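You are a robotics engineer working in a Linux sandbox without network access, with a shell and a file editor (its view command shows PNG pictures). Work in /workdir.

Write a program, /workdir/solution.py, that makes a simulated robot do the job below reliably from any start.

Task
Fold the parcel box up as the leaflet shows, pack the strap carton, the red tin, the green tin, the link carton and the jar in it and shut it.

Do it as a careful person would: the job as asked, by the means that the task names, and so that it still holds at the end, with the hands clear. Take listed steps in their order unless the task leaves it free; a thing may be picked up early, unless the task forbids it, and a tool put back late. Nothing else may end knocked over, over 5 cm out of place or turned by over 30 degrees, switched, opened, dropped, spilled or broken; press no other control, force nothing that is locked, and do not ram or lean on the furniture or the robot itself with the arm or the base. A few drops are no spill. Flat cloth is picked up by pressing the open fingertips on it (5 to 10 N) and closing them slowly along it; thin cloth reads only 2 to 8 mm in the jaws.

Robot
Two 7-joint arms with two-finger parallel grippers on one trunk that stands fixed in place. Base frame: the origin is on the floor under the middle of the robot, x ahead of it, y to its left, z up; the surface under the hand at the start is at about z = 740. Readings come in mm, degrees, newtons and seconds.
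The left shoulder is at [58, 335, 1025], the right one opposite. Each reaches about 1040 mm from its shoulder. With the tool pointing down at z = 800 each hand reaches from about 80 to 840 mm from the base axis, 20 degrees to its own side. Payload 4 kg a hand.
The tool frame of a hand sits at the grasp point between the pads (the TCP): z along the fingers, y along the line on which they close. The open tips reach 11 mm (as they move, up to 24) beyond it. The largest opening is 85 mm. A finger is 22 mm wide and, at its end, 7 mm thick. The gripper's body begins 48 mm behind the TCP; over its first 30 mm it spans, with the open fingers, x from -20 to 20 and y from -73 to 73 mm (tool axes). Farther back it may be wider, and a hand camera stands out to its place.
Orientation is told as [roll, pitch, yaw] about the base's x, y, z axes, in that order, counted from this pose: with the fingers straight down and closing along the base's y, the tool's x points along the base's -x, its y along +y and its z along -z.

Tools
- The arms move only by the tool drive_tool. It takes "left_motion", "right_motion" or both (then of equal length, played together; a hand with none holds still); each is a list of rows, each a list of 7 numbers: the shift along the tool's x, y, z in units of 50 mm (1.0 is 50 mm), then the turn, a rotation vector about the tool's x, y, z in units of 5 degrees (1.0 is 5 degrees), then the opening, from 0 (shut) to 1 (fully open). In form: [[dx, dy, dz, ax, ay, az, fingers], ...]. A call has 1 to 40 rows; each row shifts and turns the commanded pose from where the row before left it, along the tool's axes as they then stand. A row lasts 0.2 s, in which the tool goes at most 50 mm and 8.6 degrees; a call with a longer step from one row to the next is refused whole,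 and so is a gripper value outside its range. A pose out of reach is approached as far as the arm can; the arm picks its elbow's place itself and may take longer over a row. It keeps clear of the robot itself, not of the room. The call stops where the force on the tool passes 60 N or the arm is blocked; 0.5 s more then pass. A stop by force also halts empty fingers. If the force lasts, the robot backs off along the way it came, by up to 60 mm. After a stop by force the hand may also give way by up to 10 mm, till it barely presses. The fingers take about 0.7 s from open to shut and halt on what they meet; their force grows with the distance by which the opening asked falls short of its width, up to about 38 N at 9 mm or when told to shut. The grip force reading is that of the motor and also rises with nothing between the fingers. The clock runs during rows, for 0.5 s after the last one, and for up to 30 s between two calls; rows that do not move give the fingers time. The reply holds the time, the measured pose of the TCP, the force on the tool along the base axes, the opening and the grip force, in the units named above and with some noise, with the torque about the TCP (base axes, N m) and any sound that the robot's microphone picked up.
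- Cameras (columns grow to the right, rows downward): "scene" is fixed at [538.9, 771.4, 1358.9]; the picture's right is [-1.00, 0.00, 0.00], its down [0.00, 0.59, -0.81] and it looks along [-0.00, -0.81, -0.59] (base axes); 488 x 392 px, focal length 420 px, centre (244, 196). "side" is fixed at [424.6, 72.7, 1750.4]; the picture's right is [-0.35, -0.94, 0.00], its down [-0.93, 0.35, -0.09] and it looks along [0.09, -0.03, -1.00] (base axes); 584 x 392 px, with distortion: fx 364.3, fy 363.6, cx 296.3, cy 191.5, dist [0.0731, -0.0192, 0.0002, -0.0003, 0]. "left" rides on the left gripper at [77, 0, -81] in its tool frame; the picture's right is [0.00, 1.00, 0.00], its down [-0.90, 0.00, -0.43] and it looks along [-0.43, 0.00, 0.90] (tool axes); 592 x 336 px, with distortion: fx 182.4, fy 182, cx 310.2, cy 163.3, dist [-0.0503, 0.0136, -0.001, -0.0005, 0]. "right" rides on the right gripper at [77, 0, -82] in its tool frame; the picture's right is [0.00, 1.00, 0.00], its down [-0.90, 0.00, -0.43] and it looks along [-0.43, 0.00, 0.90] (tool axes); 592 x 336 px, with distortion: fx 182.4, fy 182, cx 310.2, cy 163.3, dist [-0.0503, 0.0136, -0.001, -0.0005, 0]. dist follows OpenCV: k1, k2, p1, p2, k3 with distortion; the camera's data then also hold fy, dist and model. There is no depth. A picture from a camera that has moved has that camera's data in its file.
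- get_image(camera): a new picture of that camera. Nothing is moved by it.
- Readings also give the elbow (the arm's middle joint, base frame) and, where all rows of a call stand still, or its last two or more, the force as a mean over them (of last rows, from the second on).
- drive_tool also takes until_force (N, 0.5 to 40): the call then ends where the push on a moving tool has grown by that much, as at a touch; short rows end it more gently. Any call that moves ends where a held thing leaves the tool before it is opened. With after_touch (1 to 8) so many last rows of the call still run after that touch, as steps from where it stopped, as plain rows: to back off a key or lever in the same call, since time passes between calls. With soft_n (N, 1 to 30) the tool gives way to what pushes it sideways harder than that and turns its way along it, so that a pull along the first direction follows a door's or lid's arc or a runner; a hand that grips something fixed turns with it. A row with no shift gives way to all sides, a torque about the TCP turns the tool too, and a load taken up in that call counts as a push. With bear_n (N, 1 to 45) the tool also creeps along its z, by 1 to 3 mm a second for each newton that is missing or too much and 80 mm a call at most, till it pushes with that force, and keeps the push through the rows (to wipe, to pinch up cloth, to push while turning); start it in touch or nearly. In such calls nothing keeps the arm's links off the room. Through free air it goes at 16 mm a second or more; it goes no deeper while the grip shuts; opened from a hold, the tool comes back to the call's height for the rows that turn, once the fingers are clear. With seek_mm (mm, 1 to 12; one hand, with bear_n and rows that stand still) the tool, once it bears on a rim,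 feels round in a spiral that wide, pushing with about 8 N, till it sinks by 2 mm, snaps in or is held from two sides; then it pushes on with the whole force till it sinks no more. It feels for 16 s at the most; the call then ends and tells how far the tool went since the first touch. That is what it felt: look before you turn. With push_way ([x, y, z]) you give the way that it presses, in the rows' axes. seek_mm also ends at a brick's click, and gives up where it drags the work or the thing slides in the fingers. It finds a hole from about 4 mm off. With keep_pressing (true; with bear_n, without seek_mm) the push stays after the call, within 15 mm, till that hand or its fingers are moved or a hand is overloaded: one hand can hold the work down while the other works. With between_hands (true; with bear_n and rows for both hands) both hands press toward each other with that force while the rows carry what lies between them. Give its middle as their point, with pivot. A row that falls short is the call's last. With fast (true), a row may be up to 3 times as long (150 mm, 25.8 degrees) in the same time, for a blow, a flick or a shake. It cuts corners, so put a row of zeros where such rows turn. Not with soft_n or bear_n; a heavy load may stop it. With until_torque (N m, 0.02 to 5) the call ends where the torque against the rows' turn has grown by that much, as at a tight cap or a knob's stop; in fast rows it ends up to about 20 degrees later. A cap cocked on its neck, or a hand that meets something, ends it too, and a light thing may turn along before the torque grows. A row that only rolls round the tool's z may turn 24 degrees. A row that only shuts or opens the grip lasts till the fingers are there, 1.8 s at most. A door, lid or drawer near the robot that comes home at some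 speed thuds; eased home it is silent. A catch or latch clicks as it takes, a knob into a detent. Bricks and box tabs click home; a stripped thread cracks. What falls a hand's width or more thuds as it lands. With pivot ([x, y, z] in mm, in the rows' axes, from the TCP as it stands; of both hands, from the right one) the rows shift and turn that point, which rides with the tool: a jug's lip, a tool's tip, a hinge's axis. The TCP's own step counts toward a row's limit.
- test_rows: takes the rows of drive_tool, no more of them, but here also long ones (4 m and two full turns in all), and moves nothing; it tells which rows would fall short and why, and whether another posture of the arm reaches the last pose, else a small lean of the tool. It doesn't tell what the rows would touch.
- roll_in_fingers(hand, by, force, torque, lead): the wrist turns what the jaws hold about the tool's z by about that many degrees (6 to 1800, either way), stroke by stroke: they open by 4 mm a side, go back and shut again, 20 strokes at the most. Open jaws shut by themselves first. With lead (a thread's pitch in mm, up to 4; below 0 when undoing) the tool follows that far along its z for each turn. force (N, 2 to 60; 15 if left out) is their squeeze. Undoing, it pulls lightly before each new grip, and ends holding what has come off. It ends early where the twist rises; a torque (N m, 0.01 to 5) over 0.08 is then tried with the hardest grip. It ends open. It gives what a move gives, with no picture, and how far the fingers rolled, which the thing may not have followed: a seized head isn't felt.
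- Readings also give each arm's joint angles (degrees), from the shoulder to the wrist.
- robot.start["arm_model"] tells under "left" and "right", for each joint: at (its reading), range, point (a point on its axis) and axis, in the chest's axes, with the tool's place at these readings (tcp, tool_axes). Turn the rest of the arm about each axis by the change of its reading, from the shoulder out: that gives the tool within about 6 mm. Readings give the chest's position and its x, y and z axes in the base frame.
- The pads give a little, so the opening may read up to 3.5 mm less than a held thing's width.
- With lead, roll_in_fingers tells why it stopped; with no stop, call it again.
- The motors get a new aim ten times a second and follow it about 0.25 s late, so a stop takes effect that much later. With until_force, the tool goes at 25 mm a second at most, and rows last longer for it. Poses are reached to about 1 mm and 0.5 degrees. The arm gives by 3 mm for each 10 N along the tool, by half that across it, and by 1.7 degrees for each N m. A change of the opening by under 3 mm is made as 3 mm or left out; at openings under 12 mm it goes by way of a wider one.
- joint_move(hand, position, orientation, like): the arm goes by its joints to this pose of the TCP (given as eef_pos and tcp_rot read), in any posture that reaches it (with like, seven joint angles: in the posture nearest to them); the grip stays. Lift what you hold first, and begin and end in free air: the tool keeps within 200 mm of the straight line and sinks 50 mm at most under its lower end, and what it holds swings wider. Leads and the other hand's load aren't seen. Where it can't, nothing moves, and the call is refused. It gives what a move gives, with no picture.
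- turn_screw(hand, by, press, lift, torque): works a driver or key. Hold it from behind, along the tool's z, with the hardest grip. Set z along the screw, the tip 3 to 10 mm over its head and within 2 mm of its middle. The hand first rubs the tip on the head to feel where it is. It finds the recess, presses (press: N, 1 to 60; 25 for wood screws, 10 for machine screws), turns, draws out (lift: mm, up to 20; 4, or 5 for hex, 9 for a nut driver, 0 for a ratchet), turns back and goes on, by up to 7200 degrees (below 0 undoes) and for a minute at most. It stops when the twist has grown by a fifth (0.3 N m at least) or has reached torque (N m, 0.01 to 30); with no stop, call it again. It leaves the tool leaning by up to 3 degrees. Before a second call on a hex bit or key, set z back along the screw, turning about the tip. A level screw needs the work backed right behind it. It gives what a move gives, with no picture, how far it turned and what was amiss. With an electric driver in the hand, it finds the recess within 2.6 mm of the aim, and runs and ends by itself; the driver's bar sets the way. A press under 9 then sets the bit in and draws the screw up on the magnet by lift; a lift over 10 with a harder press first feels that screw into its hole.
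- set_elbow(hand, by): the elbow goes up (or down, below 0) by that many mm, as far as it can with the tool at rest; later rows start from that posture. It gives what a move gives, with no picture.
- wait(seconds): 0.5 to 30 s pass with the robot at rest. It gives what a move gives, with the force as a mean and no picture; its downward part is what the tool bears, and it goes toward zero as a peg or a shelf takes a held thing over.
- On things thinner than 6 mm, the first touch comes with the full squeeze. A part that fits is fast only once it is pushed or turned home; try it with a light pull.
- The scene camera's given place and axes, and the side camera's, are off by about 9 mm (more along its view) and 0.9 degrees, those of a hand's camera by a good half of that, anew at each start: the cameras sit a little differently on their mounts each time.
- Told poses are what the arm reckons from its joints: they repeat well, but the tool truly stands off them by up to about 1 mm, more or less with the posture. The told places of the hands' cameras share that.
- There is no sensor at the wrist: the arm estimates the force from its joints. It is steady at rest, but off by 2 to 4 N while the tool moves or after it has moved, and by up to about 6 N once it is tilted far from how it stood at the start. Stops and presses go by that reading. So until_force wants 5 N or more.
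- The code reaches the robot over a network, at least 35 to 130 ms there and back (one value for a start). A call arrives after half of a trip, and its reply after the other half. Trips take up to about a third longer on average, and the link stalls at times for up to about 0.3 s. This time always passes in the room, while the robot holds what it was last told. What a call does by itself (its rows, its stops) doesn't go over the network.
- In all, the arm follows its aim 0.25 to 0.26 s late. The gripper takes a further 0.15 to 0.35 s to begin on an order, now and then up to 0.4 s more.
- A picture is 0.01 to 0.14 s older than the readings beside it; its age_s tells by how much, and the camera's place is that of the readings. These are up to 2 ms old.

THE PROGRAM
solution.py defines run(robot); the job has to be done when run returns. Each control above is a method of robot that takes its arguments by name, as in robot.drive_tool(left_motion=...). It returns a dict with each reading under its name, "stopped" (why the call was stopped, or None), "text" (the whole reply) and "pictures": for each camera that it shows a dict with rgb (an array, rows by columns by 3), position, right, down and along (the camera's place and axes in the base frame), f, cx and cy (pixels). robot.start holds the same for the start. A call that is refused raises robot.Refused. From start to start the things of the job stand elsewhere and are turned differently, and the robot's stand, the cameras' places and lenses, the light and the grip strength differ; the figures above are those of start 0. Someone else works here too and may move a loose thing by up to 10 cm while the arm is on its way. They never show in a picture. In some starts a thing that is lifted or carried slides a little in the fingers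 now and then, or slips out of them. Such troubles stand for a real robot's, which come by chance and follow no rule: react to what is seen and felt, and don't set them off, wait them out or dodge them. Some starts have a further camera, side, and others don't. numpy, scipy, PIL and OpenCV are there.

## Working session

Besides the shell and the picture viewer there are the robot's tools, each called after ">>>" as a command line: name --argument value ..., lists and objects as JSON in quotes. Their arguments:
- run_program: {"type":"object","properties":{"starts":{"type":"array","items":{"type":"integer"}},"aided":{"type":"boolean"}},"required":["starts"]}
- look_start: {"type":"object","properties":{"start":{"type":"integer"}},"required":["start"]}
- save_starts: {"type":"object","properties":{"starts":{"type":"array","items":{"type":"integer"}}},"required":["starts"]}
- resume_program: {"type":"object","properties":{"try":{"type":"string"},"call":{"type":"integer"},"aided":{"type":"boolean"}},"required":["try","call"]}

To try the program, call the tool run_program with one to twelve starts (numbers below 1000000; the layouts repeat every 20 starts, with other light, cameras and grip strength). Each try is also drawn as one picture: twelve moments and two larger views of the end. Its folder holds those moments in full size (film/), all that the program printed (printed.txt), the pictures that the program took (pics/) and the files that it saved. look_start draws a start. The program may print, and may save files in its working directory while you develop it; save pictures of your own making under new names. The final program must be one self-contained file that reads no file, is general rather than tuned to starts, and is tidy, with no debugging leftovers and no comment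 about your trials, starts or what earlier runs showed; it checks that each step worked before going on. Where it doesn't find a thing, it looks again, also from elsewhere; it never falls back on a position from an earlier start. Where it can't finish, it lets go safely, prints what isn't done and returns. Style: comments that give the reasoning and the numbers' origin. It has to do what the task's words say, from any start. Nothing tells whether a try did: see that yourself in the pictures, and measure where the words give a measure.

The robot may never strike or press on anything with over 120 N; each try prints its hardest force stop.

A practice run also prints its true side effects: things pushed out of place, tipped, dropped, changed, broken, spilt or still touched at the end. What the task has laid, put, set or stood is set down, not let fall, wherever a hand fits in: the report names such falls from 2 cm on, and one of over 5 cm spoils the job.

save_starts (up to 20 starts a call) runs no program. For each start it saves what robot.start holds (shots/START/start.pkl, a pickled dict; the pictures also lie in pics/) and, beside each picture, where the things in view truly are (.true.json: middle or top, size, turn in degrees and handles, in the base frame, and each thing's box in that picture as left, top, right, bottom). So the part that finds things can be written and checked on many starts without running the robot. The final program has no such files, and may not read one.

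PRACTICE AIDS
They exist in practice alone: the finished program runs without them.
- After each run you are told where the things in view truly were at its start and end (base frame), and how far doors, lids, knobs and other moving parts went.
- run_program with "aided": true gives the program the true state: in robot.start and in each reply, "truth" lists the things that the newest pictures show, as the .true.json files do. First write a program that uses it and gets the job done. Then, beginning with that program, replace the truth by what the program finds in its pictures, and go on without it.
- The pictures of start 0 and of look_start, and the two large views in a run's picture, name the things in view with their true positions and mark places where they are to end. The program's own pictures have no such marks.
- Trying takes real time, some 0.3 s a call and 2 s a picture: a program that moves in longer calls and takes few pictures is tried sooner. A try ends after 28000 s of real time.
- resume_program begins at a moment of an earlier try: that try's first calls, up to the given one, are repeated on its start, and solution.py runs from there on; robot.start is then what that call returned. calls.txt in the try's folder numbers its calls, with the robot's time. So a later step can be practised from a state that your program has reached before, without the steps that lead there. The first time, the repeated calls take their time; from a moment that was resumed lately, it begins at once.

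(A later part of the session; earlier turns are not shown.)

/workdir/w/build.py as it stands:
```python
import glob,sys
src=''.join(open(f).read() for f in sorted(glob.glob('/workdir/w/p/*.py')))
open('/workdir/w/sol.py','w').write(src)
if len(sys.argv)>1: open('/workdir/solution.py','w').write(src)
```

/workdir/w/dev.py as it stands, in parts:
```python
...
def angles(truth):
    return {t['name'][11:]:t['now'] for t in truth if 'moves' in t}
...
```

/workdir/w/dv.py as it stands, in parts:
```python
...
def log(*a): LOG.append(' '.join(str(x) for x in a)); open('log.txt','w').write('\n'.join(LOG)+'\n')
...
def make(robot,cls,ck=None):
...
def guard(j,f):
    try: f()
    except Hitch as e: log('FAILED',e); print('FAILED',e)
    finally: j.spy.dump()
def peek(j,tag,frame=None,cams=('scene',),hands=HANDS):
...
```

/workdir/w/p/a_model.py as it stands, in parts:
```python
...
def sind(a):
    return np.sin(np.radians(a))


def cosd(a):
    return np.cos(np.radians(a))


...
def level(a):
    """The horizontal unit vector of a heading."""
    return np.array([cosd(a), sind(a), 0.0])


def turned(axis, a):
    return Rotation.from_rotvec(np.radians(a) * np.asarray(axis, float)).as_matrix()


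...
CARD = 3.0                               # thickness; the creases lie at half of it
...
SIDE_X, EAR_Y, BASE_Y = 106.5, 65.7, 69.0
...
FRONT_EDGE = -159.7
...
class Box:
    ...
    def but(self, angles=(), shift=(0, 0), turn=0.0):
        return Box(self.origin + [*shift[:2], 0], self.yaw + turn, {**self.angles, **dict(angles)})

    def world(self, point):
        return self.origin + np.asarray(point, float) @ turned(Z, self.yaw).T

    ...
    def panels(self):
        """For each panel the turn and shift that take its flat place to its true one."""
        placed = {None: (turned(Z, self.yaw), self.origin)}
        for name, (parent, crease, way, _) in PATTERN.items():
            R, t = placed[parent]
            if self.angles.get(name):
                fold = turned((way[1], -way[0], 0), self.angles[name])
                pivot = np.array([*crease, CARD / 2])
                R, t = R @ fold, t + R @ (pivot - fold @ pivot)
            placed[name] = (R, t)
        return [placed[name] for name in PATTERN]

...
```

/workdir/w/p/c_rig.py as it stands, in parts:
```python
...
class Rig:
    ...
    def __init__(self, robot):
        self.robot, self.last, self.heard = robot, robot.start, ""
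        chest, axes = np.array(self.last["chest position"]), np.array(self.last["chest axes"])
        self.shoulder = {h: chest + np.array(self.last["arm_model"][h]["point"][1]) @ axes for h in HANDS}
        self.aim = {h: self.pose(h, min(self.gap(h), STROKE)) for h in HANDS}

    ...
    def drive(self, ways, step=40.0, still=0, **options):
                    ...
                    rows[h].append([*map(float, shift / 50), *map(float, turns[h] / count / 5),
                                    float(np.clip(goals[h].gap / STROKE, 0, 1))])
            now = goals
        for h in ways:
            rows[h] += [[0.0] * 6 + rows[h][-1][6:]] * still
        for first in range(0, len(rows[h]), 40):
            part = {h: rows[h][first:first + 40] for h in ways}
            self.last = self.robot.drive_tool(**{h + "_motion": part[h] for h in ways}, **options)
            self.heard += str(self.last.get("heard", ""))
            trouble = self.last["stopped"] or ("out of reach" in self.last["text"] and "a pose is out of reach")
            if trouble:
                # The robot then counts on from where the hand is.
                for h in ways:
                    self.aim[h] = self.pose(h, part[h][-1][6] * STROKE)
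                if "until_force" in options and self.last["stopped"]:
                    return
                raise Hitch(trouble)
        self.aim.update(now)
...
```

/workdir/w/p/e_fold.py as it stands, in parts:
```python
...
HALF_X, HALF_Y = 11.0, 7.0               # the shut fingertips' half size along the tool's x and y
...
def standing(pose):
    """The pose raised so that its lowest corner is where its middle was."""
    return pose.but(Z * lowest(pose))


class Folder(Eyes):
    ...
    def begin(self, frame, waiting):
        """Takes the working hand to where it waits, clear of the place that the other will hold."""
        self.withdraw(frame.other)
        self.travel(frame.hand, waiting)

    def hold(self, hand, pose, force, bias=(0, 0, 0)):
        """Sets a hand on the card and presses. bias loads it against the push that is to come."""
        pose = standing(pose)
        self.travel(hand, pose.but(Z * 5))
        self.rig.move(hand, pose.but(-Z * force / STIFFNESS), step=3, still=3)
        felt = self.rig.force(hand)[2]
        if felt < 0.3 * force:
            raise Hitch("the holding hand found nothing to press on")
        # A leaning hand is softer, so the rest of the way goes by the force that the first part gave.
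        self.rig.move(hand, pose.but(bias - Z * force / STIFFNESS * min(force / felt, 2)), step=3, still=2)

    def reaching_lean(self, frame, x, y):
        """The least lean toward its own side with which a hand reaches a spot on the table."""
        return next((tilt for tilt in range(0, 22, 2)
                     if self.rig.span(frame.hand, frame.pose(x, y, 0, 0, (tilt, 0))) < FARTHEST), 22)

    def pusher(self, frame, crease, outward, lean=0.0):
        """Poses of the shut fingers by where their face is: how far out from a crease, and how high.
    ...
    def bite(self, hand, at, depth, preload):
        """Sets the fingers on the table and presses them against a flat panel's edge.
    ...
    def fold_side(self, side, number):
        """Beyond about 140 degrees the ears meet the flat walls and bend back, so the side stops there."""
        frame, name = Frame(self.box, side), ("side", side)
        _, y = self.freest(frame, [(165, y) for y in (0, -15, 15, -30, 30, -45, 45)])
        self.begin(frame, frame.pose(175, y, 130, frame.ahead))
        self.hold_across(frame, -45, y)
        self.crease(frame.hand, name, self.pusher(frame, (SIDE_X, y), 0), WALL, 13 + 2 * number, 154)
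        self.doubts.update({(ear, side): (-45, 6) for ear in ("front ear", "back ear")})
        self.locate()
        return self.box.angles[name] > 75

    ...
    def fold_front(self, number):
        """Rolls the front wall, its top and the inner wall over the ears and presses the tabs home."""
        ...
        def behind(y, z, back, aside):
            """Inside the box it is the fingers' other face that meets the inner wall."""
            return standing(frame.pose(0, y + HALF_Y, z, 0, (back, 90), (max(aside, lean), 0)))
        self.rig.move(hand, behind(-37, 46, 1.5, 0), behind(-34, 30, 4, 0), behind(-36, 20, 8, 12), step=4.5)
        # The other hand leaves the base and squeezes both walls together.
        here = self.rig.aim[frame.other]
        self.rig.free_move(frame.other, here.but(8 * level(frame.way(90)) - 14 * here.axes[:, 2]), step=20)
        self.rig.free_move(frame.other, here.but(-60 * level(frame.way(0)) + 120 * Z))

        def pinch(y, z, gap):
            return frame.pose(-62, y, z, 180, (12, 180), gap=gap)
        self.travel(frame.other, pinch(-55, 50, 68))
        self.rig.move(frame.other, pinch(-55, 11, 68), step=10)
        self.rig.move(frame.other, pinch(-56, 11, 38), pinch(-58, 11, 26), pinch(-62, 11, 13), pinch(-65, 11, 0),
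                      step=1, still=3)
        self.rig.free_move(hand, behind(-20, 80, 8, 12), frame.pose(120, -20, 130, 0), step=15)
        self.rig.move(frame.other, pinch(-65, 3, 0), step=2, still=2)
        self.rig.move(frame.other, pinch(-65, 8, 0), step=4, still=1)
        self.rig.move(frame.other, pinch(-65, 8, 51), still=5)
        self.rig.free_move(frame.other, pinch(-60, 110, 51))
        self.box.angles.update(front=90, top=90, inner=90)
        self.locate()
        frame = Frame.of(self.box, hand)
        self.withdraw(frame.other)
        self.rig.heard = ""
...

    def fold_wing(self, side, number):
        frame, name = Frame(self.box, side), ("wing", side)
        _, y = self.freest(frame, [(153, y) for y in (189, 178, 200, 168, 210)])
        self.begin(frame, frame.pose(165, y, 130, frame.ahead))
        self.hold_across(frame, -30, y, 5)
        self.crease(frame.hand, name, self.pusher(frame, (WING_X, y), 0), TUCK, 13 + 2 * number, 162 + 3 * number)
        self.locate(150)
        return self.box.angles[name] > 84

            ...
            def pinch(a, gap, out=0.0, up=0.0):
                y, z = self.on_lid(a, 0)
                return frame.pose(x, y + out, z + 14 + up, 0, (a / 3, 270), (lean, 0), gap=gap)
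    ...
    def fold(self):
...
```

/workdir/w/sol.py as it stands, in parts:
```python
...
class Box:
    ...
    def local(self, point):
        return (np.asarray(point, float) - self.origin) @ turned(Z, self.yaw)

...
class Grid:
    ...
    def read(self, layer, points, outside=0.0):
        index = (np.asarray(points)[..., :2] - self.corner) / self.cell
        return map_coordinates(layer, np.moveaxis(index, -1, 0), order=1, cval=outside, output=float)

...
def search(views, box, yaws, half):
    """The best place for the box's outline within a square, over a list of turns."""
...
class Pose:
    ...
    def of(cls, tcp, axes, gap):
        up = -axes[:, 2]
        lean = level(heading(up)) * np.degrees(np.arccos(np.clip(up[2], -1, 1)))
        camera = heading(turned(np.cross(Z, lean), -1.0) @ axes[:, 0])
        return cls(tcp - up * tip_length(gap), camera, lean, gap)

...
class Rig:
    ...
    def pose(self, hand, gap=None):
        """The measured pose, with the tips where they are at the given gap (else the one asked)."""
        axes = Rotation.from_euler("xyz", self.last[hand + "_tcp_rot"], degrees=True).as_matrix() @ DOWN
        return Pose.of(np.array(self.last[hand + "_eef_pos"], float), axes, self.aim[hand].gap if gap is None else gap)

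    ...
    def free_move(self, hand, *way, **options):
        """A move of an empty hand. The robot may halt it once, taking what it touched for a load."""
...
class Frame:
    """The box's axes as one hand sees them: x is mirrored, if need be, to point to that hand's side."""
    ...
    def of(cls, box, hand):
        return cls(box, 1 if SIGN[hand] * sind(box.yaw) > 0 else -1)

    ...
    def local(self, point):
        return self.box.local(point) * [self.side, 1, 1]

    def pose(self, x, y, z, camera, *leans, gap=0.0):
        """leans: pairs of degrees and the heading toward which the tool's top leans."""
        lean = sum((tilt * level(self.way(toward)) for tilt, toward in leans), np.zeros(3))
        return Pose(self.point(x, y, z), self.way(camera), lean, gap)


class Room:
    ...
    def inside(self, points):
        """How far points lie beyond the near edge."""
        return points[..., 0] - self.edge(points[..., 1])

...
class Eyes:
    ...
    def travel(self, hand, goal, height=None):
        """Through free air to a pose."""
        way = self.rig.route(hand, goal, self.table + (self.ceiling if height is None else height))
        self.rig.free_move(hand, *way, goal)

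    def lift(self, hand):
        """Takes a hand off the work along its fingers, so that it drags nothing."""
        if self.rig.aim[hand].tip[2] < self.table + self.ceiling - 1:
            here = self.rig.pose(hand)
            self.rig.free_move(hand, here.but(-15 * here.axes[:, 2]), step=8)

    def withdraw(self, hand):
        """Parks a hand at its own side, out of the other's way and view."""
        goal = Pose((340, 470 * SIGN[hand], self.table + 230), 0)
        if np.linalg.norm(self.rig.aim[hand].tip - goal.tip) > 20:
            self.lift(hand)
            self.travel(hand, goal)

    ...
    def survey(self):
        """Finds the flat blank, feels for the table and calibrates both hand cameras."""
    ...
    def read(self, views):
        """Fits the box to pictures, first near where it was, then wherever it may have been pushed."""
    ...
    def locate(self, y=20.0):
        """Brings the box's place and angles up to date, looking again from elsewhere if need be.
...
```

```bash
cd /workdir/w; cat ../runs/047*/log.txt | grep -v "held thing left" | sed 's/ BE[-+]=[0-9]*//g'
```

```text
  [ 70.8   7.7 195. ] n153 | [0.1 1.  2. ] 0.5 t0 S-=85 FE-=83 S+=85 FE+=84
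  [ 35.4 -86.7 162.6] n156 | [0.1 1.  2. ] 0.5 t0 S-=85 FE-=83 S+=85 FE+=84
  [  -0.  -181.   130.2] n159 l[  -1.1 -179.   130.3] F[ 1.1 -0.1  0.5] | [0.1 1.  2. ] 0.5 t0 S-=85 FE-=83 S+=85 FE+=84
  [  -0.  -181.   130.2] n162 l[  -1.3 -179.1  130.4] F[1.1 0.1 0.4] | [0.1 1.  2. ] 0.5 t0 S-=85 FE-=83 S+=85 FE+=84
  [-479.6 -166.3  230. ] n165 l[  -1.3 -179.   130.3] F[1.1 0.2 0.4] | [0.1 1.  2. ] 0.5 t0 S-=85 FE-=83 S+=85 FE+=84
  [-324.7  -93.5  190. ] n168 l[  -1.3 -179.   130.3] F[0.7 1.  0.6] | [0.1 1.  2. ] 0.5 t0 S-=85 FE-=83 S+=85 FE+=84
  [-169.9  -20.8  150. ] n171 l[  -1.3 -179.   130.3] F[ 1.4  1.2 -0.1] | [0.1 1.  2. ] 0.5 t0 S-=85 FE-=83 S+=85 FE+=84
  [-15.  52. 110.] n174 l[  -1.3 -179.   130.3] F[2.8 0.4 0.1] r[-15.4  51.2 109.2] F[-2.4 -1.4  1.2] | [0.1 1.  2. ] 0.5 t0 S+=85 FE+=84
  [-15.   52.   13.5] n177 l[  -1.3 -179.1  130.3] F[2.4 0.4 0.2] r[-15.5  51.4  13.4] F[-3.2  1.3  0.7] | [0.1 1.  2. ] 0.5 t0 S-=85 S+=85 FE+=84
  [-15.   52.   -1.5] n180 l[  -1.4 -179.3  130.5] F[2.5 0.6 0.3] r[-15.5  52.1   7.4] F[-5.4 -3.  18.2] | [0.1 1.  1. ] 0.5 t0 S-=85 S+=85 FE+=84
  [-15.  42.  -8.] n183 l[  -1.4 -179.3  130.4] F[2.5 0.6 0.3] r[-15.2  52.    7.2] F[-3.6  6.5 25.6] | [0.1 1.  1. ] 0.5 t0 S-=85 S+=85 FE+=84
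  [  -0.  -181.   130.2] n186 l[  -1.4 -179.3  130.4] F[2.5 0.5 0.3] r[-15.2  51.9   7.2] F[-3.5  6.4 25.7] | [0.1 1.  1. ] 0.5 t0 S-=85 S+=85 FE+=84
  [  -0.  -173.7  110. ] n189 l[  -1.1 -172.5  110. ] F[ 1.8 -0.3 -0.3] r[-15.2  51.9   7.2] F[-3.7  6.2 26. ] | [0.1 1.  1. ] 0.5 t0 S-=85 S+=85 FE+=84
  [  -0.  -173.7    6.2] n192 l[  -0.8 -172.     6.1] F[ 0.  -1.   0.6] r[-15.1  51.7   7.2] F[-3.5  6.6 25.9] | [ 0. -0.  1.] 0.5 t0 S+=85 FE+=84
  [  -0.  -171.7   -2.3] n195 l[  -1.8 -171.1    0. ] F[ 1.4 -2.2  5.2] r[-15.1  51.6   7.2] F[-3.5  6.6 25.7] | [ 0. -0.  1.] 0.5 t0 S+=85 FE+=84
  [  -0.  -151.7   -2.3] n198 l[  -2.2 -164.4   -0.1] F[  1.4 -21.   10.5] r[-15.   51.6   7.2] F[-3.3  7.  25.2] | [ 0. -0.  1.] 0.5 t0 S+=85 FE+=84
  [  -0.  -151.    12.2] n201 l[  -0.7 -161.6   10.2] F[  2.1 -18.2   0.6] r[-14.8  52.8   7.2] F[-2.1  7.9 23.9] | [-0.9  2.   1. ] -0.5 t0 front=2 top=5 inner=5 S+=85 FE+=84
  [  -0.  -147.    26.2] n204 l[  -0.7 -156.6   24.9] F[  2.2 -15.1   2.5] r[-14.9  53.    7.2] F[-2.   8.2 23.8] | [-0.9  2.   1. ] -0.5 t0 front=5 top=13 inner=12 FE-=83 S+=85 FE+=84
  [  -0.  -141.    34.2] n207 l[  -0.8 -147.3   34.9] F[  1.4 -11.5   4.8] r[-14.9  53.    7.2] F[-1.9  8.2 23.9] | [-0.9  2.   1. ] -0.5 t0 top=35 inner=15 FE-=83 S+=85 FE+=84
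  [  -0.  -165.    30.2] n210 l[  -1.6 -164.    29.8] F[0.5 1.  0.1] r[-14.8  52.8   7.2] F[-2.   7.8 24.2] | [-0.9  2.   1. ] -0.5 t0 top=13 inner=1 S+=85 FE+=84
  [  -0.  -176.    15.2] n213 l[  -1.4 -175.3   14.6] F[ 1.8 -0.8  2.4] r[-14.8  52.5   7.2] F[-2.1  7.3 24.4] | [-0.9  2.   1. ] -0.5 t0 top=13 inner=1 S+=85 FE+=84
  [  -0.  -174.     0.2] n216 l[  -1.1 -173.1   -0.1] F[ 0.4 -1.2  1.6] r[-14.7  52.3   7.2] F[-2.2  6.9 24.6] | [-0.9  1.   1. ] -0.5 t0 top=13 inner=1 S+=85 FE+=84
  [  0.  -39.   65.2] n220 l[ -0.8 -39.5  66.3] F[ 1.3 -5.2  3.6] r[-14.6  52.7   7.2] F[ 0.   7.  23.9] | [-0.9  2.   1. ] -0.5 t0 front=91 top=45 inner=12 FE-=99 S+=83 FE+=99
  [ -0.  -30.   46.2] n223 l[ -0.8 -30.   49.2] F[ 0.5 -5.3  7.8] r[-14.6  52.6   7.2] F[-0.7  7.3 23.7] | [-0.9  2.   1. ] -0.5 t0 front=92 top=60 inner=29 FE-=100 S+=83 FE+=102
  [ -0.  -27.   30.5] n226 l[ -0.8 -25.2  32.1] F[ 0.1 -1.3  5.2] r[-14.6  52.6   7.2] F[-0.9  7.  24.3] | [-0.9  2.   1. ] -0.5 t0 front=91 top=57 inner=60 FE-=95 S+=85 FE+=95
  [  0.  -29.   23.2] n229 l[ -0.1 -25.4  25.9] F[1.2 0.  6.6] r[-14.7  52.4   7.2] F[-0.9  7.  23.7] | [-0.9  2.   1. ] -0.5 t0 front=90 top=58 inner=69 S-=85 FE-=94 S+=85 FE+=94
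  [-21.1  53.5   4.1] n232 l[ -0.3 -25.3  25.1] F[ 1.  -0.6  6.2] r[-18.2  52.    7.9] F[ 2.  -1.6  7.7] | [-0.9  1.   1. ] -0.5 t0 front=90 top=59 inner=69 S-=86 FE-=94 S+=86 FE+=94
  [-75.  42. 112.] n235 l[ -0.3 -25.4  25. ] F[ 0.6 -0.1  5.8] r[-74.8  41.3 111.1] F[-2.   0.5  1.3] | [-0.9  1.   1. ] -0.5 t0 front=90 top=59 inner=69 S-=86 FE-=94 S+=86 FE+=94
  [-62. -55.  50.] n238 l[  0.1 -26.   24.4] F[ 0.6 -0.4  2.5] r[-61.5 -55.2  49.4] F[-2.   0.5  2.4] | [ 1.  -2.1  1. ] -0.5 t0 front=85 top=59 inner=67 S-=86 FE-=89 S+=86 FE+=89
  [-62. -55.  11.] n241 l[ -0.  -26.1  24.4] F[ 0.6 -0.6  3. ] r[-61.7 -55.1  10.9] F[ 0.3 -1.2  1.8] | [ 1.  -2.1  1. ] -0.5 t0 front=85 top=59 inner=67 S-=86 FE-=89 S+=86 FE+=89
  [-62. -56.  11.] n244 l[ -0.4 -27.1  23.4] F[-0.1 -1.   0. ] r[-61.4 -56.8  11. ] F[-0.1 -0.5 -0. ] | [ 1.  -4.1  5. ] -0.5 t1 front=84 top=41 inner=88 S-=86 FE-=89 S+=86 FE+=89
  [-62. -58.  11.] n247 l[ -0.5 -27.2  23.2] F[-0.7 -1.7 -1.1] r[-61.5 -58.8  11.2] F[-0.7  0.7  2.6] | [ 1.  -4.1  8. ] -0.5 t1 front=86 top=18 inner=111 S-=86 FE-=89 S+=86 FE+=89
  [-62. -62.  11.] n250 l[ -0.5 -27.2  23.1] F[-0.7 -1.7 -1.1] r[-61.5 -62.6  11.1] F[-0.3  0.6  1.7] | [ 2.  -8.1  9. ] -0.5 t1 front=86 top=17 inner=113 S-=86 FE-=89 S+=86 FE+=89
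  [-62. -65.  11.] n253 l[ -0.5 -27.3  23.1] F[-0.7 -1.7 -1. ] r[-61.6 -65.2  10.8] F[-0.8 -0.7  1.3] | [  2.  -10.1  10. ] -0.5 t1 front=86 top=16 inner=114 S-=86 FE-=89 S+=86 FE+=89
  [ -0.  -13.   83.2] n256 l[  0.5 -12.   83.2] F[ 0.  -1.  -1.3] r[-61.6 -65.2  10.8] F[-0.8 -0.7  1.4] | [  2.  -10.1  10. ] -0.5 t1 front=86 top=15 inner=114 S-=86 FE-=89 S+=86 FE+=89
  [120. -20. 130.] n259 l[119.7 -19.7 130.4] F[-0.4 -1.7 -0.9] r[-61.6 -65.2  10.8] F[-1.1 -1.8  1.2] | [  2.  -10.1   9. ] -0.5 t1 front=86 top=15 inner=115 S-=86 FE-=89 S+=86 FE+=89
  [-62. -65.   3.] n262 l[120.  -19.3 130.1] F[ 0.1 -1.4 -1.1] r[-61.5 -65.    4.1] F[-1.9 -1.2  2.6] | [  2.  -10.1   3. ] -0.5 t1 front=86 top=15 inner=115 S-=86 FE-=89 S+=86 FE+=89
  [-62. -65.   8.] n265 l[120.1 -19.3 130.1] F[-0.1 -1.2 -1.2] r[-61.8 -65.5   8.1] F[-1.3 -0.8  0.1] | [  1.9 -11.1   7. ] -0.5 t1 front=86 top=15 inner=115 S-=86 FE-=89 S+=86 FE+=89
  [-62. -65.   8.] n268 l[120.  -19.3 130.1] F[ 0.  -1.4 -1.2] r[-62.  -65.4   8.4] F[-1.5 -1.3  2. ] | [0.1 3.  2. ] 1.5 t0 front=55 top=29 inner=68 S-=85 FE-=84 S+=85 FE+=84
  [-62. -60. 110.] n271 l[120.  -19.3 130. ] F[-0.1 -1.3 -1.4] r[-61.9 -59.4 110.8] F[-3.5 -0.1 -0.1] | [0.1 6.  1. ] 1.5 t0 front=52 top=29 inner=68 S-=85 FE-=83 S+=85 FE+=84
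```

```bash
cd /workdir/w; python3 - <<'EOF'
e=open('p/e_fold.py').read()
a=e.index("        self.travel(frame.other, pinch(-55, 50, 68))"); b=e.index("        self.rig.move(frame.other, pinch(-65, 3, 0)")
e=e[:a]+'''        # Its inner finger comes down on the wall's face; on the edge it would stick and lift the fold.
        self.travel(frame.other, pinch(-65, 62, 38))
        self.rig.move(frame.other, pinch(-65, 26, 38), pinch(-63, 18, 26), step=4, still=2)
        self.rig.free_move(hand, behind(-20, 80, 8, 12), frame.pose(120, -20, 130, 0), step=15)
        self.rig.move(frame.other, pinch(-64, 13, 14), pinch(-65, 11, 0), step=1, still=3)
'''+e[b:]
open('p/e_fold.py','w').write(e)
EOF
python3 build.py
cat > ../solution.py <<'EOF'
import sys; sys.path.insert(0,'/workdir/w')
from dv import *
def run(robot):
    j=make(robot,Folder,'/workdir/runs/046_start0/ck6.pkl')
    frame=Frame.of(j.box,'left')
    mv=j.rig.move
    def move(h,*w,**k):
        if abs(frame.local(w[-1].tip)[0]+62)>1 and abs(frame.local(w[-1].tip)[1]+64)>4: return mv(h,*w,**k)
        for p in (w if len(w)<3 else [None]):
            mv(h,*([p] if p else w),**k); peek(j,frame.local((p or w[-1]).tip),frame,('scene','side'))
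    j.rig.move=move
    log(j.fold_front(0),j.rig.heard,list(j.rig.last))
EOF
```

```text
(no output)
```

>>> resume_program --try "runs/046_start0" --call 150 --aided true

```text
start 0: the program ran to its end; ended at 480 s after 72 calls; force stops 0; side effects: none; picture: runs/048_start0/film.png
truly, at the start (base frame, mm): parcel box middle [448.0, 89.0, 741.0], turned -124.0 degrees; strap carton middle [559.0, 292.0, 749.0], turned -64.0 degrees; parcel box inside top [449.0, 88.0, 743.0], turned -124.0 degrees; red tin middle [723.0, 312.0, 752.0], turned -42.0 degrees; green tin middle [434.0, -157.0, 752.0], turned 77.0 degrees; link carton middle [637.0, -208.0, 749.0], turned -95.0 degrees; jar middle [735.0, -154.0, 754.0], turned 5.0 degrees; parcel box left side middle [521.0, 194.0, 741.0], turned to 0.0 degrees (shut 90.0, open 0.0); parcel box left front ear middle [444.0, 247.0, 741.0], turned to -0.0 degrees (shut 90.0, open 0.0); parcel box left back ear middle [595.0, 143.0, 741.0], turned to 0.0 degrees (shut 90.0, open 0.0); parcel box right lid wing middle [529.0, -110.0, 741.0], turned to 0.0 degrees (shut 90.0, open 0.0); parcel box front wall middle [373.0, 140.0, 741.0], turned to -0.0 degrees (shut 90.0, open 0.0); parcel box wall top middle [353.0, 154.0, 741.0], turned to -0.0 degrees (shut 90.0, open 0.0); parcel box inner wall middle [333.0, 168.0, 741.0], turned to -0.0 degrees (shut 90.0, open 0.0); parcel box right back ear middle [450.0, -68.0, 741.0], turned to 0.0 degrees (shut 90.0, open 0.0); parcel box back wall middle [523.0, 37.0, 741.0], turned to -0.0 degrees (shut 90.0, open 0.0)
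truly, at the end (base frame, mm): parcel box middle [507.0, 11.0, 742.0], turned -89.0 degrees; strap carton middle [559.0, 292.0, 749.0], turned -64.0 degrees; parcel box inside top [508.0, 11.0, 743.0], turned -89.0 degrees; red tin middle [723.0, 312.0, 752.0], turned -42.0 degrees; green tin middle [434.0, -157.0, 752.0], turned 77.0 degrees; link carton middle [637.0, -208.0, 749.0], turned -95.0 degrees; jar middle [735.0, -154.0, 754.0], turned 5.0 degrees; parcel box left back ear middle [575.0, 96.0, 765.0], turned to 82.3 degrees (shut 90.0, open 0.0); parcel box inner wall middle [430.0, 10.0, 792.0], turned to 47.5 degrees (shut 90.0, open 0.0); parcel box left side middle [506.0, 119.0, 763.0], turned to 84.9 degrees (shut 90.0, open 0.0); parcel box left front ear middle [437.0, 92.0, 765.0], turned to 83.4 degrees (shut 90.0, open 0.0); parcel box wall top middle [411.0, 10.0, 778.0], turned to 50.5 degrees (shut 90.0, open 0.0); parcel box front wall middle [424.0, 10.0, 758.0], turned to 50.4 degrees (shut 90.0, open 0.0); parcel box back wall middle [597.0, 12.0, 742.0], turned to -0.1 degrees (shut 90.0, open 0.0); parcel box right back ear middle [576.0, -73.0, 765.0], turned to 83.4 degrees (shut 90.0, open 0.0); parcel box right front ear middle [439.0, -71.0, 765.0], turned to 84.1 degrees (shut 90.0, open 0.0)
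truly, parts that move: parcel box left side turns from 90 (shut) to 0 (open) degrees: 0 at the start, 0 to 90.3 on the way, 84.9 at the end; parcel box left front ear turns from 90 (shut) to 0 (open) degrees: -0 at the start, -0 to 95.1 on the way, 83.4 at the end; parcel box left back ear turns from 90 (shut) to 0 (open) degrees: 0 at the start, 0 to 82.6 on the way, 82.3 at the end; parcel box right lid wing turns from 90 (shut) to 0 (open) degrees: 0 at the start, 0 to 0.1 on the way, 0.1 at the end; parcel box front wall turns from 90 (shut) to 0 (open) degrees: -0 at the start, -0 to 91.1 on the way, 50.4 at the end; parcel box wall top turns from 90 (shut) to 0 (open) degrees: -0 at the start, -0 to 88.9 on the way, 50.5 at the end; parcel box inner wall turns from 90 (shut) to 0 (open) degrees: -0 at the start, -0 to 85 on the way, 47.5 at the end; parcel box right back ear turns from 90 (shut) to 0 (open) degrees: 0 at the start, 0 to 83.7 on the way, 83.4 at the end
```

```bash
cd /workdir/w; cat ../runs/048*/log.txt | grep -v "held thing left" | sed 's/ BE[-+]=[0-9]*//g'
```

```text
  [-62. -65.  62.] n167 l[  0.1 -25.4  25.1] F[ 0.1 -0.3  3.3] r[-62.2 -65.1  61.6] F[-3.4  0.6  2.3] | [-0.9  2.   1. ] -0.5 t0 front=86 top=67 inner=63 S-=86 FE-=89 S+=86 FE+=89
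  [-62. -65.  26.] n170 l[ -0.3 -27.4  23.6] F[-0.2  0.3  0.9] r[-61.4 -63.2  28.2] F[-0.9  1.6  8.8] | [-0.9  2.   1. ] -0.5 t0 front=87 top=79 inner=62 S-=88 FE-=89 S+=88 FE+=89
  [-62. -63.  18.] n173 l[ -0.3 -27.5  23.6] F[-0.2  0.3  0.9] r[-61.5 -63.1  20. ] F[-1.7  0.4  8.9] | [ 0. -3.  1.] -0.5 t0 front=89 top=86 inner=64 S-=89 FE-=90 S+=89 FE+=90
  [-62. -64.  13.] n177 l[119.6 -20.  130.3] F[ 1.9 -1.6 -0.4] r[-61.3 -63.5  18.2] F[-3.4 -2.  13.2] | [-1. -1.  1.] -0.5 t0 front=89 top=89 inner=72 S-=89 FE-=90 S+=89 FE+=90
  [-62. -65.  11.] n180 l[119.7 -20.1 130.4] F[ 1.9 -1.5 -0.4] r[-60.8 -63.9  17.5] F[-3.7 -4.4 17.1] | [-1. -1.  1.] -0.5 t0 front=89 top=83 inner=82 S-=89 FE-=90 S+=89 FE+=90
  [-62. -65.   3.] n183 l[119.6 -20.4 130.5] F[ 1.9 -1.5 -0.4] r[-60.8 -63.8  17.5] F[-6.4 -8.  33.3] | [-1. -0.  1.] -0.5 t0 front=89 top=81 inner=84 S-=89 FE-=90 S+=89 FE+=90
  [-62. -65.   8.] n186 l[119.6 -20.2 130.4] F[ 1.9 -1.5 -0.4] r[-60.7 -63.9  17.5] F[-5.  -5.5 22.9] | [-1. -0.  1.] -0.5 t0 front=89 top=80 inner=85 S-=88 FE-=90 S+=88 FE+=90
  [-62. -65.   8.] n189 l[119.6 -19.9 130.2] F[ 1.2 -0.1 -1.1] r[-61.9 -65.    7.7] F[-1.5 -0.6  5.2] | [-1. -4.  2.] -1.5 t1 front=69 top=51 inner=48 S-=85 FE-=86 S+=85 FE+=86
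  [-62. -60. 110.] n192 l[119.6 -19.9 130.2] F[ 1.  -0.3 -1.2] r[-61.3 -60.1 110.1] F[-1.6  0.7  2.7] | [0.1 6.  2. ] 0.5 t0 front=51 top=50 inner=47 S-=85 FE-=83 S+=85 FE+=84
  pic19 n199 share 0.71 box [483.6  10.1] 270.5 err [-0.7 24.4] 0.5 front=91(51) top=90(50) inner=90(47)
  pic21 n205 share 0.83 box [507.5   9.7] 270.7 err [-1.3  0.5] 0.3 front=90(51) top=90(50) inner=90(47)
  pic23 n216 share 0.72 box [482.4  10.5] 270.5 err [-0.3 24.6] 0.5 front=90(50) top=90(50) inner=90(48)
  pic25 n222 share 0.85 box [506.1  10.4] 270.7 err [-0.5  0.9] 0.3 front=90(50) top=90(50) inner=90(48)
False  ['stopped', 'text', 'time_s', 'left_eef_pos', 'left_tcp_rot', 'left_ft_force', 'left_mean force', 'left_ft_torque', 'left_finger_gap', 'left_finger_force', 'left_joint angles', 'left_elbow', 'right_eef_pos', 'right_tcp_rot', 'right_ft_force', 'right_mean force', 'right_ft_torque', 'right_finger_gap', 'right_finger_force', 'right_joint angles', 'right_elbow', "left joints allow a turn about the tool's z of", 'chest position', 'chest axes', 'truth', 'pictures']
```

```bash
cd /workdir/w; python3 - <<'EOF'
import re
e=open('p/e_fold.py').read()
def swap(name,new):
    global e
    a=e.index('    def '+name+'(')
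    m=re.search(r'\n    (def |@)',e[a+10:]); b=a+10+m.start()+1 if m else len(e)
    e=e[:a]+new+e[b:]
swap('fold_front','''    def roll_front(self, frame, preload):
        """Rolls the front wall, its top and the inner wall over the ears, and stays on the inner wall."""
        hand, lean = frame.hand, self.reaching_lean(frame, 0, -180)
        at = self.pusher(frame, (0, -BASE_Y), 270, lean)
        self.begin(frame, at(105, 130))
        self.hold(frame.other, frame.pose(-15, 52, CARD, -30, (30, 150)), 30, -10 * level(frame.way(90)))
        if self.box.angles.get("front", 0) < 25:
            # A first lift creases the card, so that its edge stands off the table.
            self.bite(hand, at, -FRONT_EDGE - BASE_Y, preload)
            self.rig.move(hand, at(75, 12), at(71, 26), at(65, 34), step=4)
            self.rig.move(hand, at(89, 30), at(100, 15), at(98, 0), step=8)
            # The edge then rides on the fingers' face, over the top and down inside.
            way = [at(88 * cosd(a) - 7, 88 * sind(a) - 4.5 - a / 40) for a in np.linspace(4, 75, 13)]
            way += [at(-3, 82), at(-21, 79), at(-37, 65)]
        else:
            # Once it has been rolled and let go, it stays curled, with its edge some 65 mm up.
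            self.travel(hand, at(75, 40))
            way = [at(45, 45), at(15, 55), at(-15, 58), at(-35, 54)]

        def behind(y, z, back, aside):
            """Inside the box it is the fingers' other face that meets the inner wall."""
            return standing(frame.pose(0, y + HALF_Y, z, 0, (back, 90), (max(aside, lean), 0)))
        self.rig.move(hand, *way, behind(-37, 46, 1.5, 0), behind(-34, 30, 4, 0), behind(-36, 20, 8, 12), step=5)
        here = self.rig.aim[frame.other]
        self.rig.free_move(frame.other, here.but(8 * level(frame.way(90)) - 14 * here.axes[:, 2]), step=20)
        self.rig.free_move(frame.other, here.but(-60 * level(frame.way(0)) + 120 * Z))

    def lock_front(self, frame):
        """One hand squeezes both walls together, which sets the tabs over their slots; the other presses."""
        def pinch(y, z, gap):
            return frame.pose(-62, y, z, 180, (12, 180), gap=gap)
        # The inner finger comes down on the wall's face; on its edge it would stick and lift the fold.
        self.travel(frame.other, pinch(-65, 62, 38))
        self.rig.move(frame.other, pinch(-65, 26, 38), pinch(-63, 18, 26), step=4, still=2)
        above = frame.pose(35, -64, 80, 0, (12, 0))
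        self.rig.free_move(frame.hand, self.rig.aim[frame.hand].but(z=above.tip[2]), above, step=15)
        # Shutting without sinking lets the tabs glide over the base.
        self.rig.move(frame.other, pinch(-64, 19, 14), pinch(-65, 20, 0), step=0.5, still=3)
        self.rig.move(frame.other, pinch(-65, 15, 0), step=2, still=1)
        self.hold(frame.hand, above.but(z=self.table + 47), 30, height=80)
        self.rig.move(frame.other, pinch(-65, 15, 40), still=5)
        self.rig.free_move(frame.other, pinch(-65, 110, 40))

    def fold_front(self, number):
        frame = Frame.of(self.box, "left" if self.box.world((0, -120, 0))[1] > 0 else "right")
        self.doubts = {"front": (0, 90)}
        if self.box.angles.get("front", 0) < 80:
            self.rig.clicks = 0
            self.roll_front(frame, 15 + 2 * number)
            self.lock_front(frame)
        if self.rig.clicks < 2:                      # each tab clicks as it goes home
            self.withdraw(frame.other)
            for x in (58, -58):
                self.lift(frame.hand)
                self.hold(frame.hand, frame.pose(x, -64.5, 46, 0), 32, height=70)
        self.box.angles["front"] = 90
        self.locate()
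        return self.box.angles["front"] > 80

''')
e=e.replace("def hold(self, hand, pose, force, bias=(0, 0, 0)):","def hold(self, hand, pose, force, bias=(0, 0, 0), height=None):").replace("self.travel(hand, pose.but(Z * 5))","self.travel(hand, pose.but(Z * 5), height)")
e=e.replace("WALL, 13 + 2 * number, 154)","WALL, 13 + 2 * number, 159)")
open('p/e_fold.py','w').write(e)
r=open('p/c_rig.py').read()
r=r.replace('self.robot, self.last, self.heard = robot, robot.start, ""','self.robot, self.last, self.clicks = robot, robot.start, 0').replace('''            self.heard += str(self.last.get("heard", ""))
''','''            self.clicks += self.last["text"].count("click")
''')
open('p/c_rig.py','w').write(r)
m=open('p/a_model.py').read()
m=m.replace('''            if self.angles.get(name):
                fold = turned((way[1], -way[0], 0), self.angles[name])''','''            # The three creases of the rolled front spring back about alike, so one angle serves them.
            if angle := self.angles.get("front" if name in ("top", "inner") else name):
                fold = turned((way[1], -way[0], 0), angle)''')
open('p/a_model.py','w').write(m)
EOF
python3 build.py; sed -i 's/log(j.fold_front(0),j.rig.heard,list(j.rig.last))/log(j.fold_front(0),j.rig.clicks)/' ../solution.py
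```

```text
(no output)
```

>>> resume_program --try "runs/046_start0" --call 150 --aided true

```text
start 0: the program ran to its end; ended at 457 s after 62 calls; force stops 0; side effects: none; picture: runs/049_start0/film.png
truly, at the start (base frame, mm): parcel box middle [448.0, 89.0, 741.0], turned -124.0 degrees; strap carton middle [559.0, 292.0, 749.0], turned -64.0 degrees; parcel box inside top [449.0, 88.0, 743.0], turned -124.0 degrees; red tin middle [723.0, 312.0, 752.0], turned -42.0 degrees; green tin middle [434.0, -157.0, 752.0], turned 77.0 degrees; link carton middle [637.0, -208.0, 749.0], turned -95.0 degrees; jar middle [735.0, -154.0, 754.0], turned 5.0 degrees; parcel box left side middle [521.0, 194.0, 741.0], turned to 0.0 degrees (shut 90.0, open 0.0); parcel box left front ear middle [444.0, 247.0, 741.0], turned to -0.0 degrees (shut 90.0, open 0.0); parcel box left back ear middle [595.0, 143.0, 741.0], turned to 0.0 degrees (shut 90.0, open 0.0); parcel box right lid wing middle [529.0, -110.0, 741.0], turned to 0.0 degrees (shut 90.0, open 0.0); parcel box front wall middle [373.0, 140.0, 741.0], turned to -0.0 degrees (shut 90.0, open 0.0); parcel box wall top middle [353.0, 154.0, 741.0], turned to -0.0 degrees (shut 90.0, open 0.0); parcel box inner wall middle [333.0, 168.0, 741.0], turned to -0.0 degrees (shut 90.0, open 0.0); parcel box right back ear middle [450.0, -68.0, 741.0], turned to 0.0 degrees (shut 90.0, open 0.0); parcel box back wall middle [523.0, 37.0, 741.0], turned to -0.0 degrees (shut 90.0, open 0.0)
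truly, at the end (base frame, mm): parcel box middle [503.0, 12.0, 742.0], turned -90.0 degrees; strap carton middle [559.0, 292.0, 749.0], turned -64.0 degrees; parcel box inside top [505.0, 12.0, 743.0], turned -90.0 degrees; red tin middle [723.0, 312.0, 752.0], turned -42.0 degrees; green tin middle [434.0, -157.0, 752.0], turned 77.0 degrees; link carton middle [637.0, -208.0, 749.0], turned -95.0 degrees; jar middle [735.0, -154.0, 754.0], turned 5.0 degrees; parcel box left side middle [503.0, 119.0, 763.0], turned to 88.7 degrees (shut 90.0, open 0.0); parcel box wall top middle [437.0, 12.0, 785.0], turned to 79.5 degrees (shut 90.0, open 0.0); parcel box left back ear middle [572.0, 95.0, 763.0], turned to 82.5 degrees (shut 90.0, open 0.0); parcel box inner wall middle [441.0, 12.0, 765.0], turned to 99.3 degrees (shut 90.0, open 0.0); parcel box front wall middle [434.0, 12.0, 763.0], turned to 89.4 degrees (shut 90.0, open 0.0); parcel box back wall middle [594.0, 12.0, 742.0], turned to -0.0 degrees (shut 90.0, open 0.0); parcel box right back ear middle [572.0, -70.0, 763.0], turned to 83.6 degrees (shut 90.0, open 0.0); parcel box right front ear middle [438.0, -68.0, 764.0], turned to 89.5 degrees (shut 90.0, open 0.0); parcel box right side middle [504.0, -95.0, 763.0], turned to 88.7 degrees (shut 90.0, open 0.0)
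truly, parts that move: parcel box left side turns from 90 (shut) to 0 (open) degrees: 0 at the start, 0 to 88.7 on the way, 88.7 at the end; parcel box left front ear turns from 90 (shut) to 0 (open) degrees: -0 at the start, -0 to 93.8 on the way, 89.5 at the end; parcel box left back ear turns from 90 (shut) to 0 (open) degrees: 0 at the start, 0 to 82.6 on the way, 82.5 at the end; parcel box right lid wing turns from 90 (shut) to 0 (open) degrees: 0 at the start, 0 to 0.1 on the way, 0.1 at the end; parcel box front wall turns from 90 (shut) to 0 (open) degrees: -0 at the start, -0 to 90.9 on the way, 89.4 at the end; parcel box wall top turns from 90 (shut) to 0 (open) degrees: -0 at the start, -0 to 79.5 on the way, 79.5 at the end; parcel box inner wall turns from 90 (shut) to 0 (open) degrees: -0 at the start, -0 to 116.2 on the way, 99.3 at the end; parcel box right back ear turns from 90 (shut) to 0 (open) degrees: 0 at the start, 0 to 83.7 on the way, 83.6 at the end
```

```bash
cd /workdir/w; cat ../runs/049*/log.txt | grep -v "held thing left" | sed 's/ BE[-+]=[0-9]*//g'
```

```text
  [-62. -65.  62.] n166 l[  0.3 -26.2  24.5] F[-0.3  1.3  4.3] r[-62.5 -65.2  60.9] F[-0.7  0.1  1.6] | [-1. -1.  1.] -0.5 t0 front=85 top=57 inner=70 S-=85 FE-=89 S+=85 FE+=89
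  [-62. -65.  26.] n169 l[ -0.2 -27.9  23. ] F[-0.1 -0.7  2. ] r[-61.2 -63.9  28.2] F[-1.4 -0.5  7.5] | [-1. -1.  1.] -0.5 t0 front=87 top=63 inner=76 S-=86 FE-=89 S+=86 FE+=89
  [-62. -63.  18.] n172 l[ -0.2 -27.9  22.9] F[-0.1 -0.7  2. ] r[-61.4 -62.1  20.3] F[-1.6 -0.3  6.6] | [-1. -3.  1.] -0.5 t0 front=88 top=64 inner=86 S-=87 FE-=90 S+=87 FE+=90
  [  0. -29.  80.] n175 l[ -0.7 -27.8  79.7] F[ 0.2 -2.2  0.6] r[-61.4 -62.2  19.8] F[-1.3 -0.   5.9] | [-1. -3.  1.] -0.5 t0 front=88 top=65 inner=86 S-=87 FE-=90 S+=87 FE+=90
  [ 35. -64.  80.] n178 l[ 35.4 -63.3  80.1] F[ 0.1 -0.5  0. ] r[-61.4 -62.6  19.6] F[-1.4  0.2  4.8] | [-1. -3.  1.] -0.5 t0 front=88 top=65 inner=86 S-=87 FE-=89 S+=87 FE+=89
  [-62. -64.  19.] n181 l[ 35.1 -63.   79.8] F[ 0.1 -0.5  0.5] r[-62.4 -64.4  19.2] F[-0.4 -1.2  2.2] | [ 0. -1.  2.] -0.5 t0 front=89 top=63 inner=104 S-=87 FE-=90 S+=87 FE+=90
  [-62. -65.  20.] n184 l[ 35.1 -63.1  79.8] F[ 0.1 -0.5  0.4] r[-62.3 -65.2  19. ] F[-0.2 -0.3  0.7] | [0.1 1.  3. ] -0.5 t0 front=90 top=64 inner=116 S-=88 FE-=90 S+=88 FE+=90
  [-62. -65.  15.] n187 l[ 35.1 -63.1  79.8] F[ 0.3 -0.5  0.2] r[-61.9 -65.1  17.4] F[-0.5 -1.3  7.9] | [-0.9  1.   1. ] -0.5 t0 front=90 top=64 inner=116 S-=88 FE-=90 S+=88 FE+=90
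  [ 35.  -64.   54.3] n190 l[ 35.  -63.2  53.6] F[ 0.7 -0.4 -0.3] r[-61.9 -65.1  17.4] F[-0.5 -1.4  8.2] | [-0.9  1.   2. ] -0.5 t0 front=90 top=64 inner=116 S-=88 FE-=90 S+=88 FE+=90
  [ 35.  -64.   39.3] n193 l[ 34.8 -62.1  49.5] F[ 3.1 -4.6 22.6] r[-61.9 -64.9  17.3] F[-0.1 -0.5  7.3] | [-0.9  1.   1. ] -0.5 t0 front=90 top=64 inner=116 S-=88 FE-=90 S+=88 FE+=90
  [ 35. -64.  36.] n196 l[ 34.7 -61.7  49.1] F[ 3.9 -5.9 28.3] r[-61.9 -64.9  16.9] F[0.1 0.2 6. ] | [-0.9  1.   1. ] -0.5 t0 front=90 top=69 inner=111 S-=88 FE-=90 S+=88 FE+=90
   TXT 197 heard: click, click
  [-62. -65.  15.] n199 l[ 34.5 -61.1  47.9] F[ 2.8 -4.4 26. ] r[-61.5 -66.2  15. ] F[-1.9 -1.3  3.2] | [-0.9  1.   1. ] -0.5 t0 front=91 top=80 inner=99 S-=89 FE-=90 S+=89 FE+=90
  [-62. -65. 110.] n202 l[ 34.5 -61.   47.9] F[ 2.5 -4.1 25.2] r[-62.2 -64.9 109.4] F[-0.9 -0.8  1. ] | [-0.9  1.   1. ] -0.5 t0 front=91 top=80 inner=99 S-=89 FE-=90 S+=89 FE+=90
  [ 37.7 -61.1  62.6] n205 l[ 36.8 -60.7  61.8] F[ 0.4  0.5 -1.9] r[-62.2 -64.6 109.3] F[-0.9 -0.8  1.1] | [-0.9  1.   2. ] -0.5 t0 front=89 top=80 inner=99 S-=89 FE-=90 S+=89 FE+=90
  pic29 n212 share 1.00 box [502.2  11.8] 270.3 err [-0.2  0.8] -0.3 front=89(89)
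True 2
```

```bash
cd /workdir/w; for f in $(grep -l "CHECKPOINT front" ../runs/*/printed.txt | tail -3); do echo == $f; cat $f | cut -c1-200 | tail -14; done; grep -h "T=" ../runs/038*/printed.txt | tail -3
```

```text
== ../runs/027_start17/printed.txt
46 140 [ 29.5 -63.2  49. ] F [ 1.  -4.   9.6] g 0.0 | [ 1. -1.  2.] -93.0 0 Lf=90 T=71 I=109 F=90 Rf=90 Ls=88 Rs=89

42 142 [ 29.5 -63.1  48.8] F [ 2.  -4.5 16.2] g 0.0 | [ 1. -1.  1.] -93.0 0 Lf=90 T=72 I=108 F=90 Rf=90 Ls=88 Rs=88

38 144 [ 29.4 -62.9  48.6] F [ 3.6 -5.9 24.6] g 0.0 | [ 1. -1.  1.] -93.0 0 Lf=90 T=73 I=107 F=90 Rf=90 Ls=88 Rs=88
ow: [216.1, -167.1, 1379.9]
right joints allow a turn about the tool's z of: [100.0, -360.0]
chest position: [-0.2, -0.1, 1024.8]
chest axes: [[1.0, 0.0, 0.0003], [0.0, 1.0, 0.0], [-0.0003, 0.0, 1.0]]
35 146 [ 29.6 -62.7  48.1] F [ 4.8 -7.1 31. ] g 0.0 | [-0. -1.  1.] -93.0 0 Lf=90 T=75 I=105 F=90 Rf=90 Ls=88 Rs=89

open 150 [-63.4 -62.5  91.3] F [ 0.1 -1.5 -0.2] g 51.2 | [2. 4. 2.] -94.0 0 T=75 Rf=90 I=104 F=90 Ls=88 Rs=88
CHECKPOINT front 027_start17 150
== ../runs/028_start17/printed.txt
43 154 [ -0.7 -62.3  46.6] F [ 1.5 -4.  11.1] g 0.0 | [0. 0. 1.] -94.0 0 T=78 I=101 F=90 Rf=90 Ls=88 Rs=88
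  TXT ['heard: click, click']
40 156 [ -0.7 -62.   46.2] F [ 2.1 -3.9 15.9] g 0.0 | [0. 0. 1.] -94.0 0 T=81 I=98 F=90 Rf=90 Ls=89 Rs=89
37 158 [ -0.8 -61.3  46.1] F [ 3.5 -4.  21.3] g 0.0 | [0. 0. 1.] -94.0 0 T=81 I=98 F=91 Rf=91 Ls=89 Rs=89
34 160 [ -0.8 -61.2  45.7] F [ 5.  -5.6 27.3] g 0.0 | [-1.  0.  1.] -94.0 0 T=83 I=96 F=91 Rf=91 Ls=89 Rs=89
31 162 [ -1.1 -60.9  45. ] F [ 6.5 -4.6 30.6] g 0.0 | [-1.  0.  1.] -94.0 0 T=89 I=90 F=91 Rf=91 Ls=89 Rs=89
open 164 [-160.9  -62.6  110.9] F [ 0.3 -0.4  0.4] g 51.2 | [-1. -1.  2.] -94.0 0 T=90 I=90 F=89 Rf=90 Ls=89 Rs=89
CHECKPOINT front2 028_start17 164
```

```bash
cd /workdir/w; python3 - <<'EOF'
e=open('p/e_fold.py').read()
a=e.index("        if self.rig.clicks < 2:"); b=e.index("    def fold_wing")
e=e[:a]+'''        # The fold comes down square, and the tabs to the bottom of their slots, only at over 30 N.
        self.withdraw(frame.other)
        for x in (0,) if self.rig.clicks >= 2 else (58, -58):        # each tab clicks as it takes
            self.lift(frame.hand)
            self.hold(frame.hand, frame.pose(x, -64, 46, 0), 38, height=70)
        self.box.angles["front"] = 90
        self.locate()
        return self.box.angles["front"] > 80 and (self.rig.clicks >= 2 or number > 0)

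'''+e[b:]
open('p/e_fold.py','w').write(e)
EOF
python3 build.py
cat > ../solution.py <<'EOF'
import sys; sys.path.insert(0,'/workdir/w')
from dv import *
def run(robot):
    j=make(robot,Folder)
    guard(j,lambda:(j.survey(),j.fold()))
EOF
```

```text
(no output)
```

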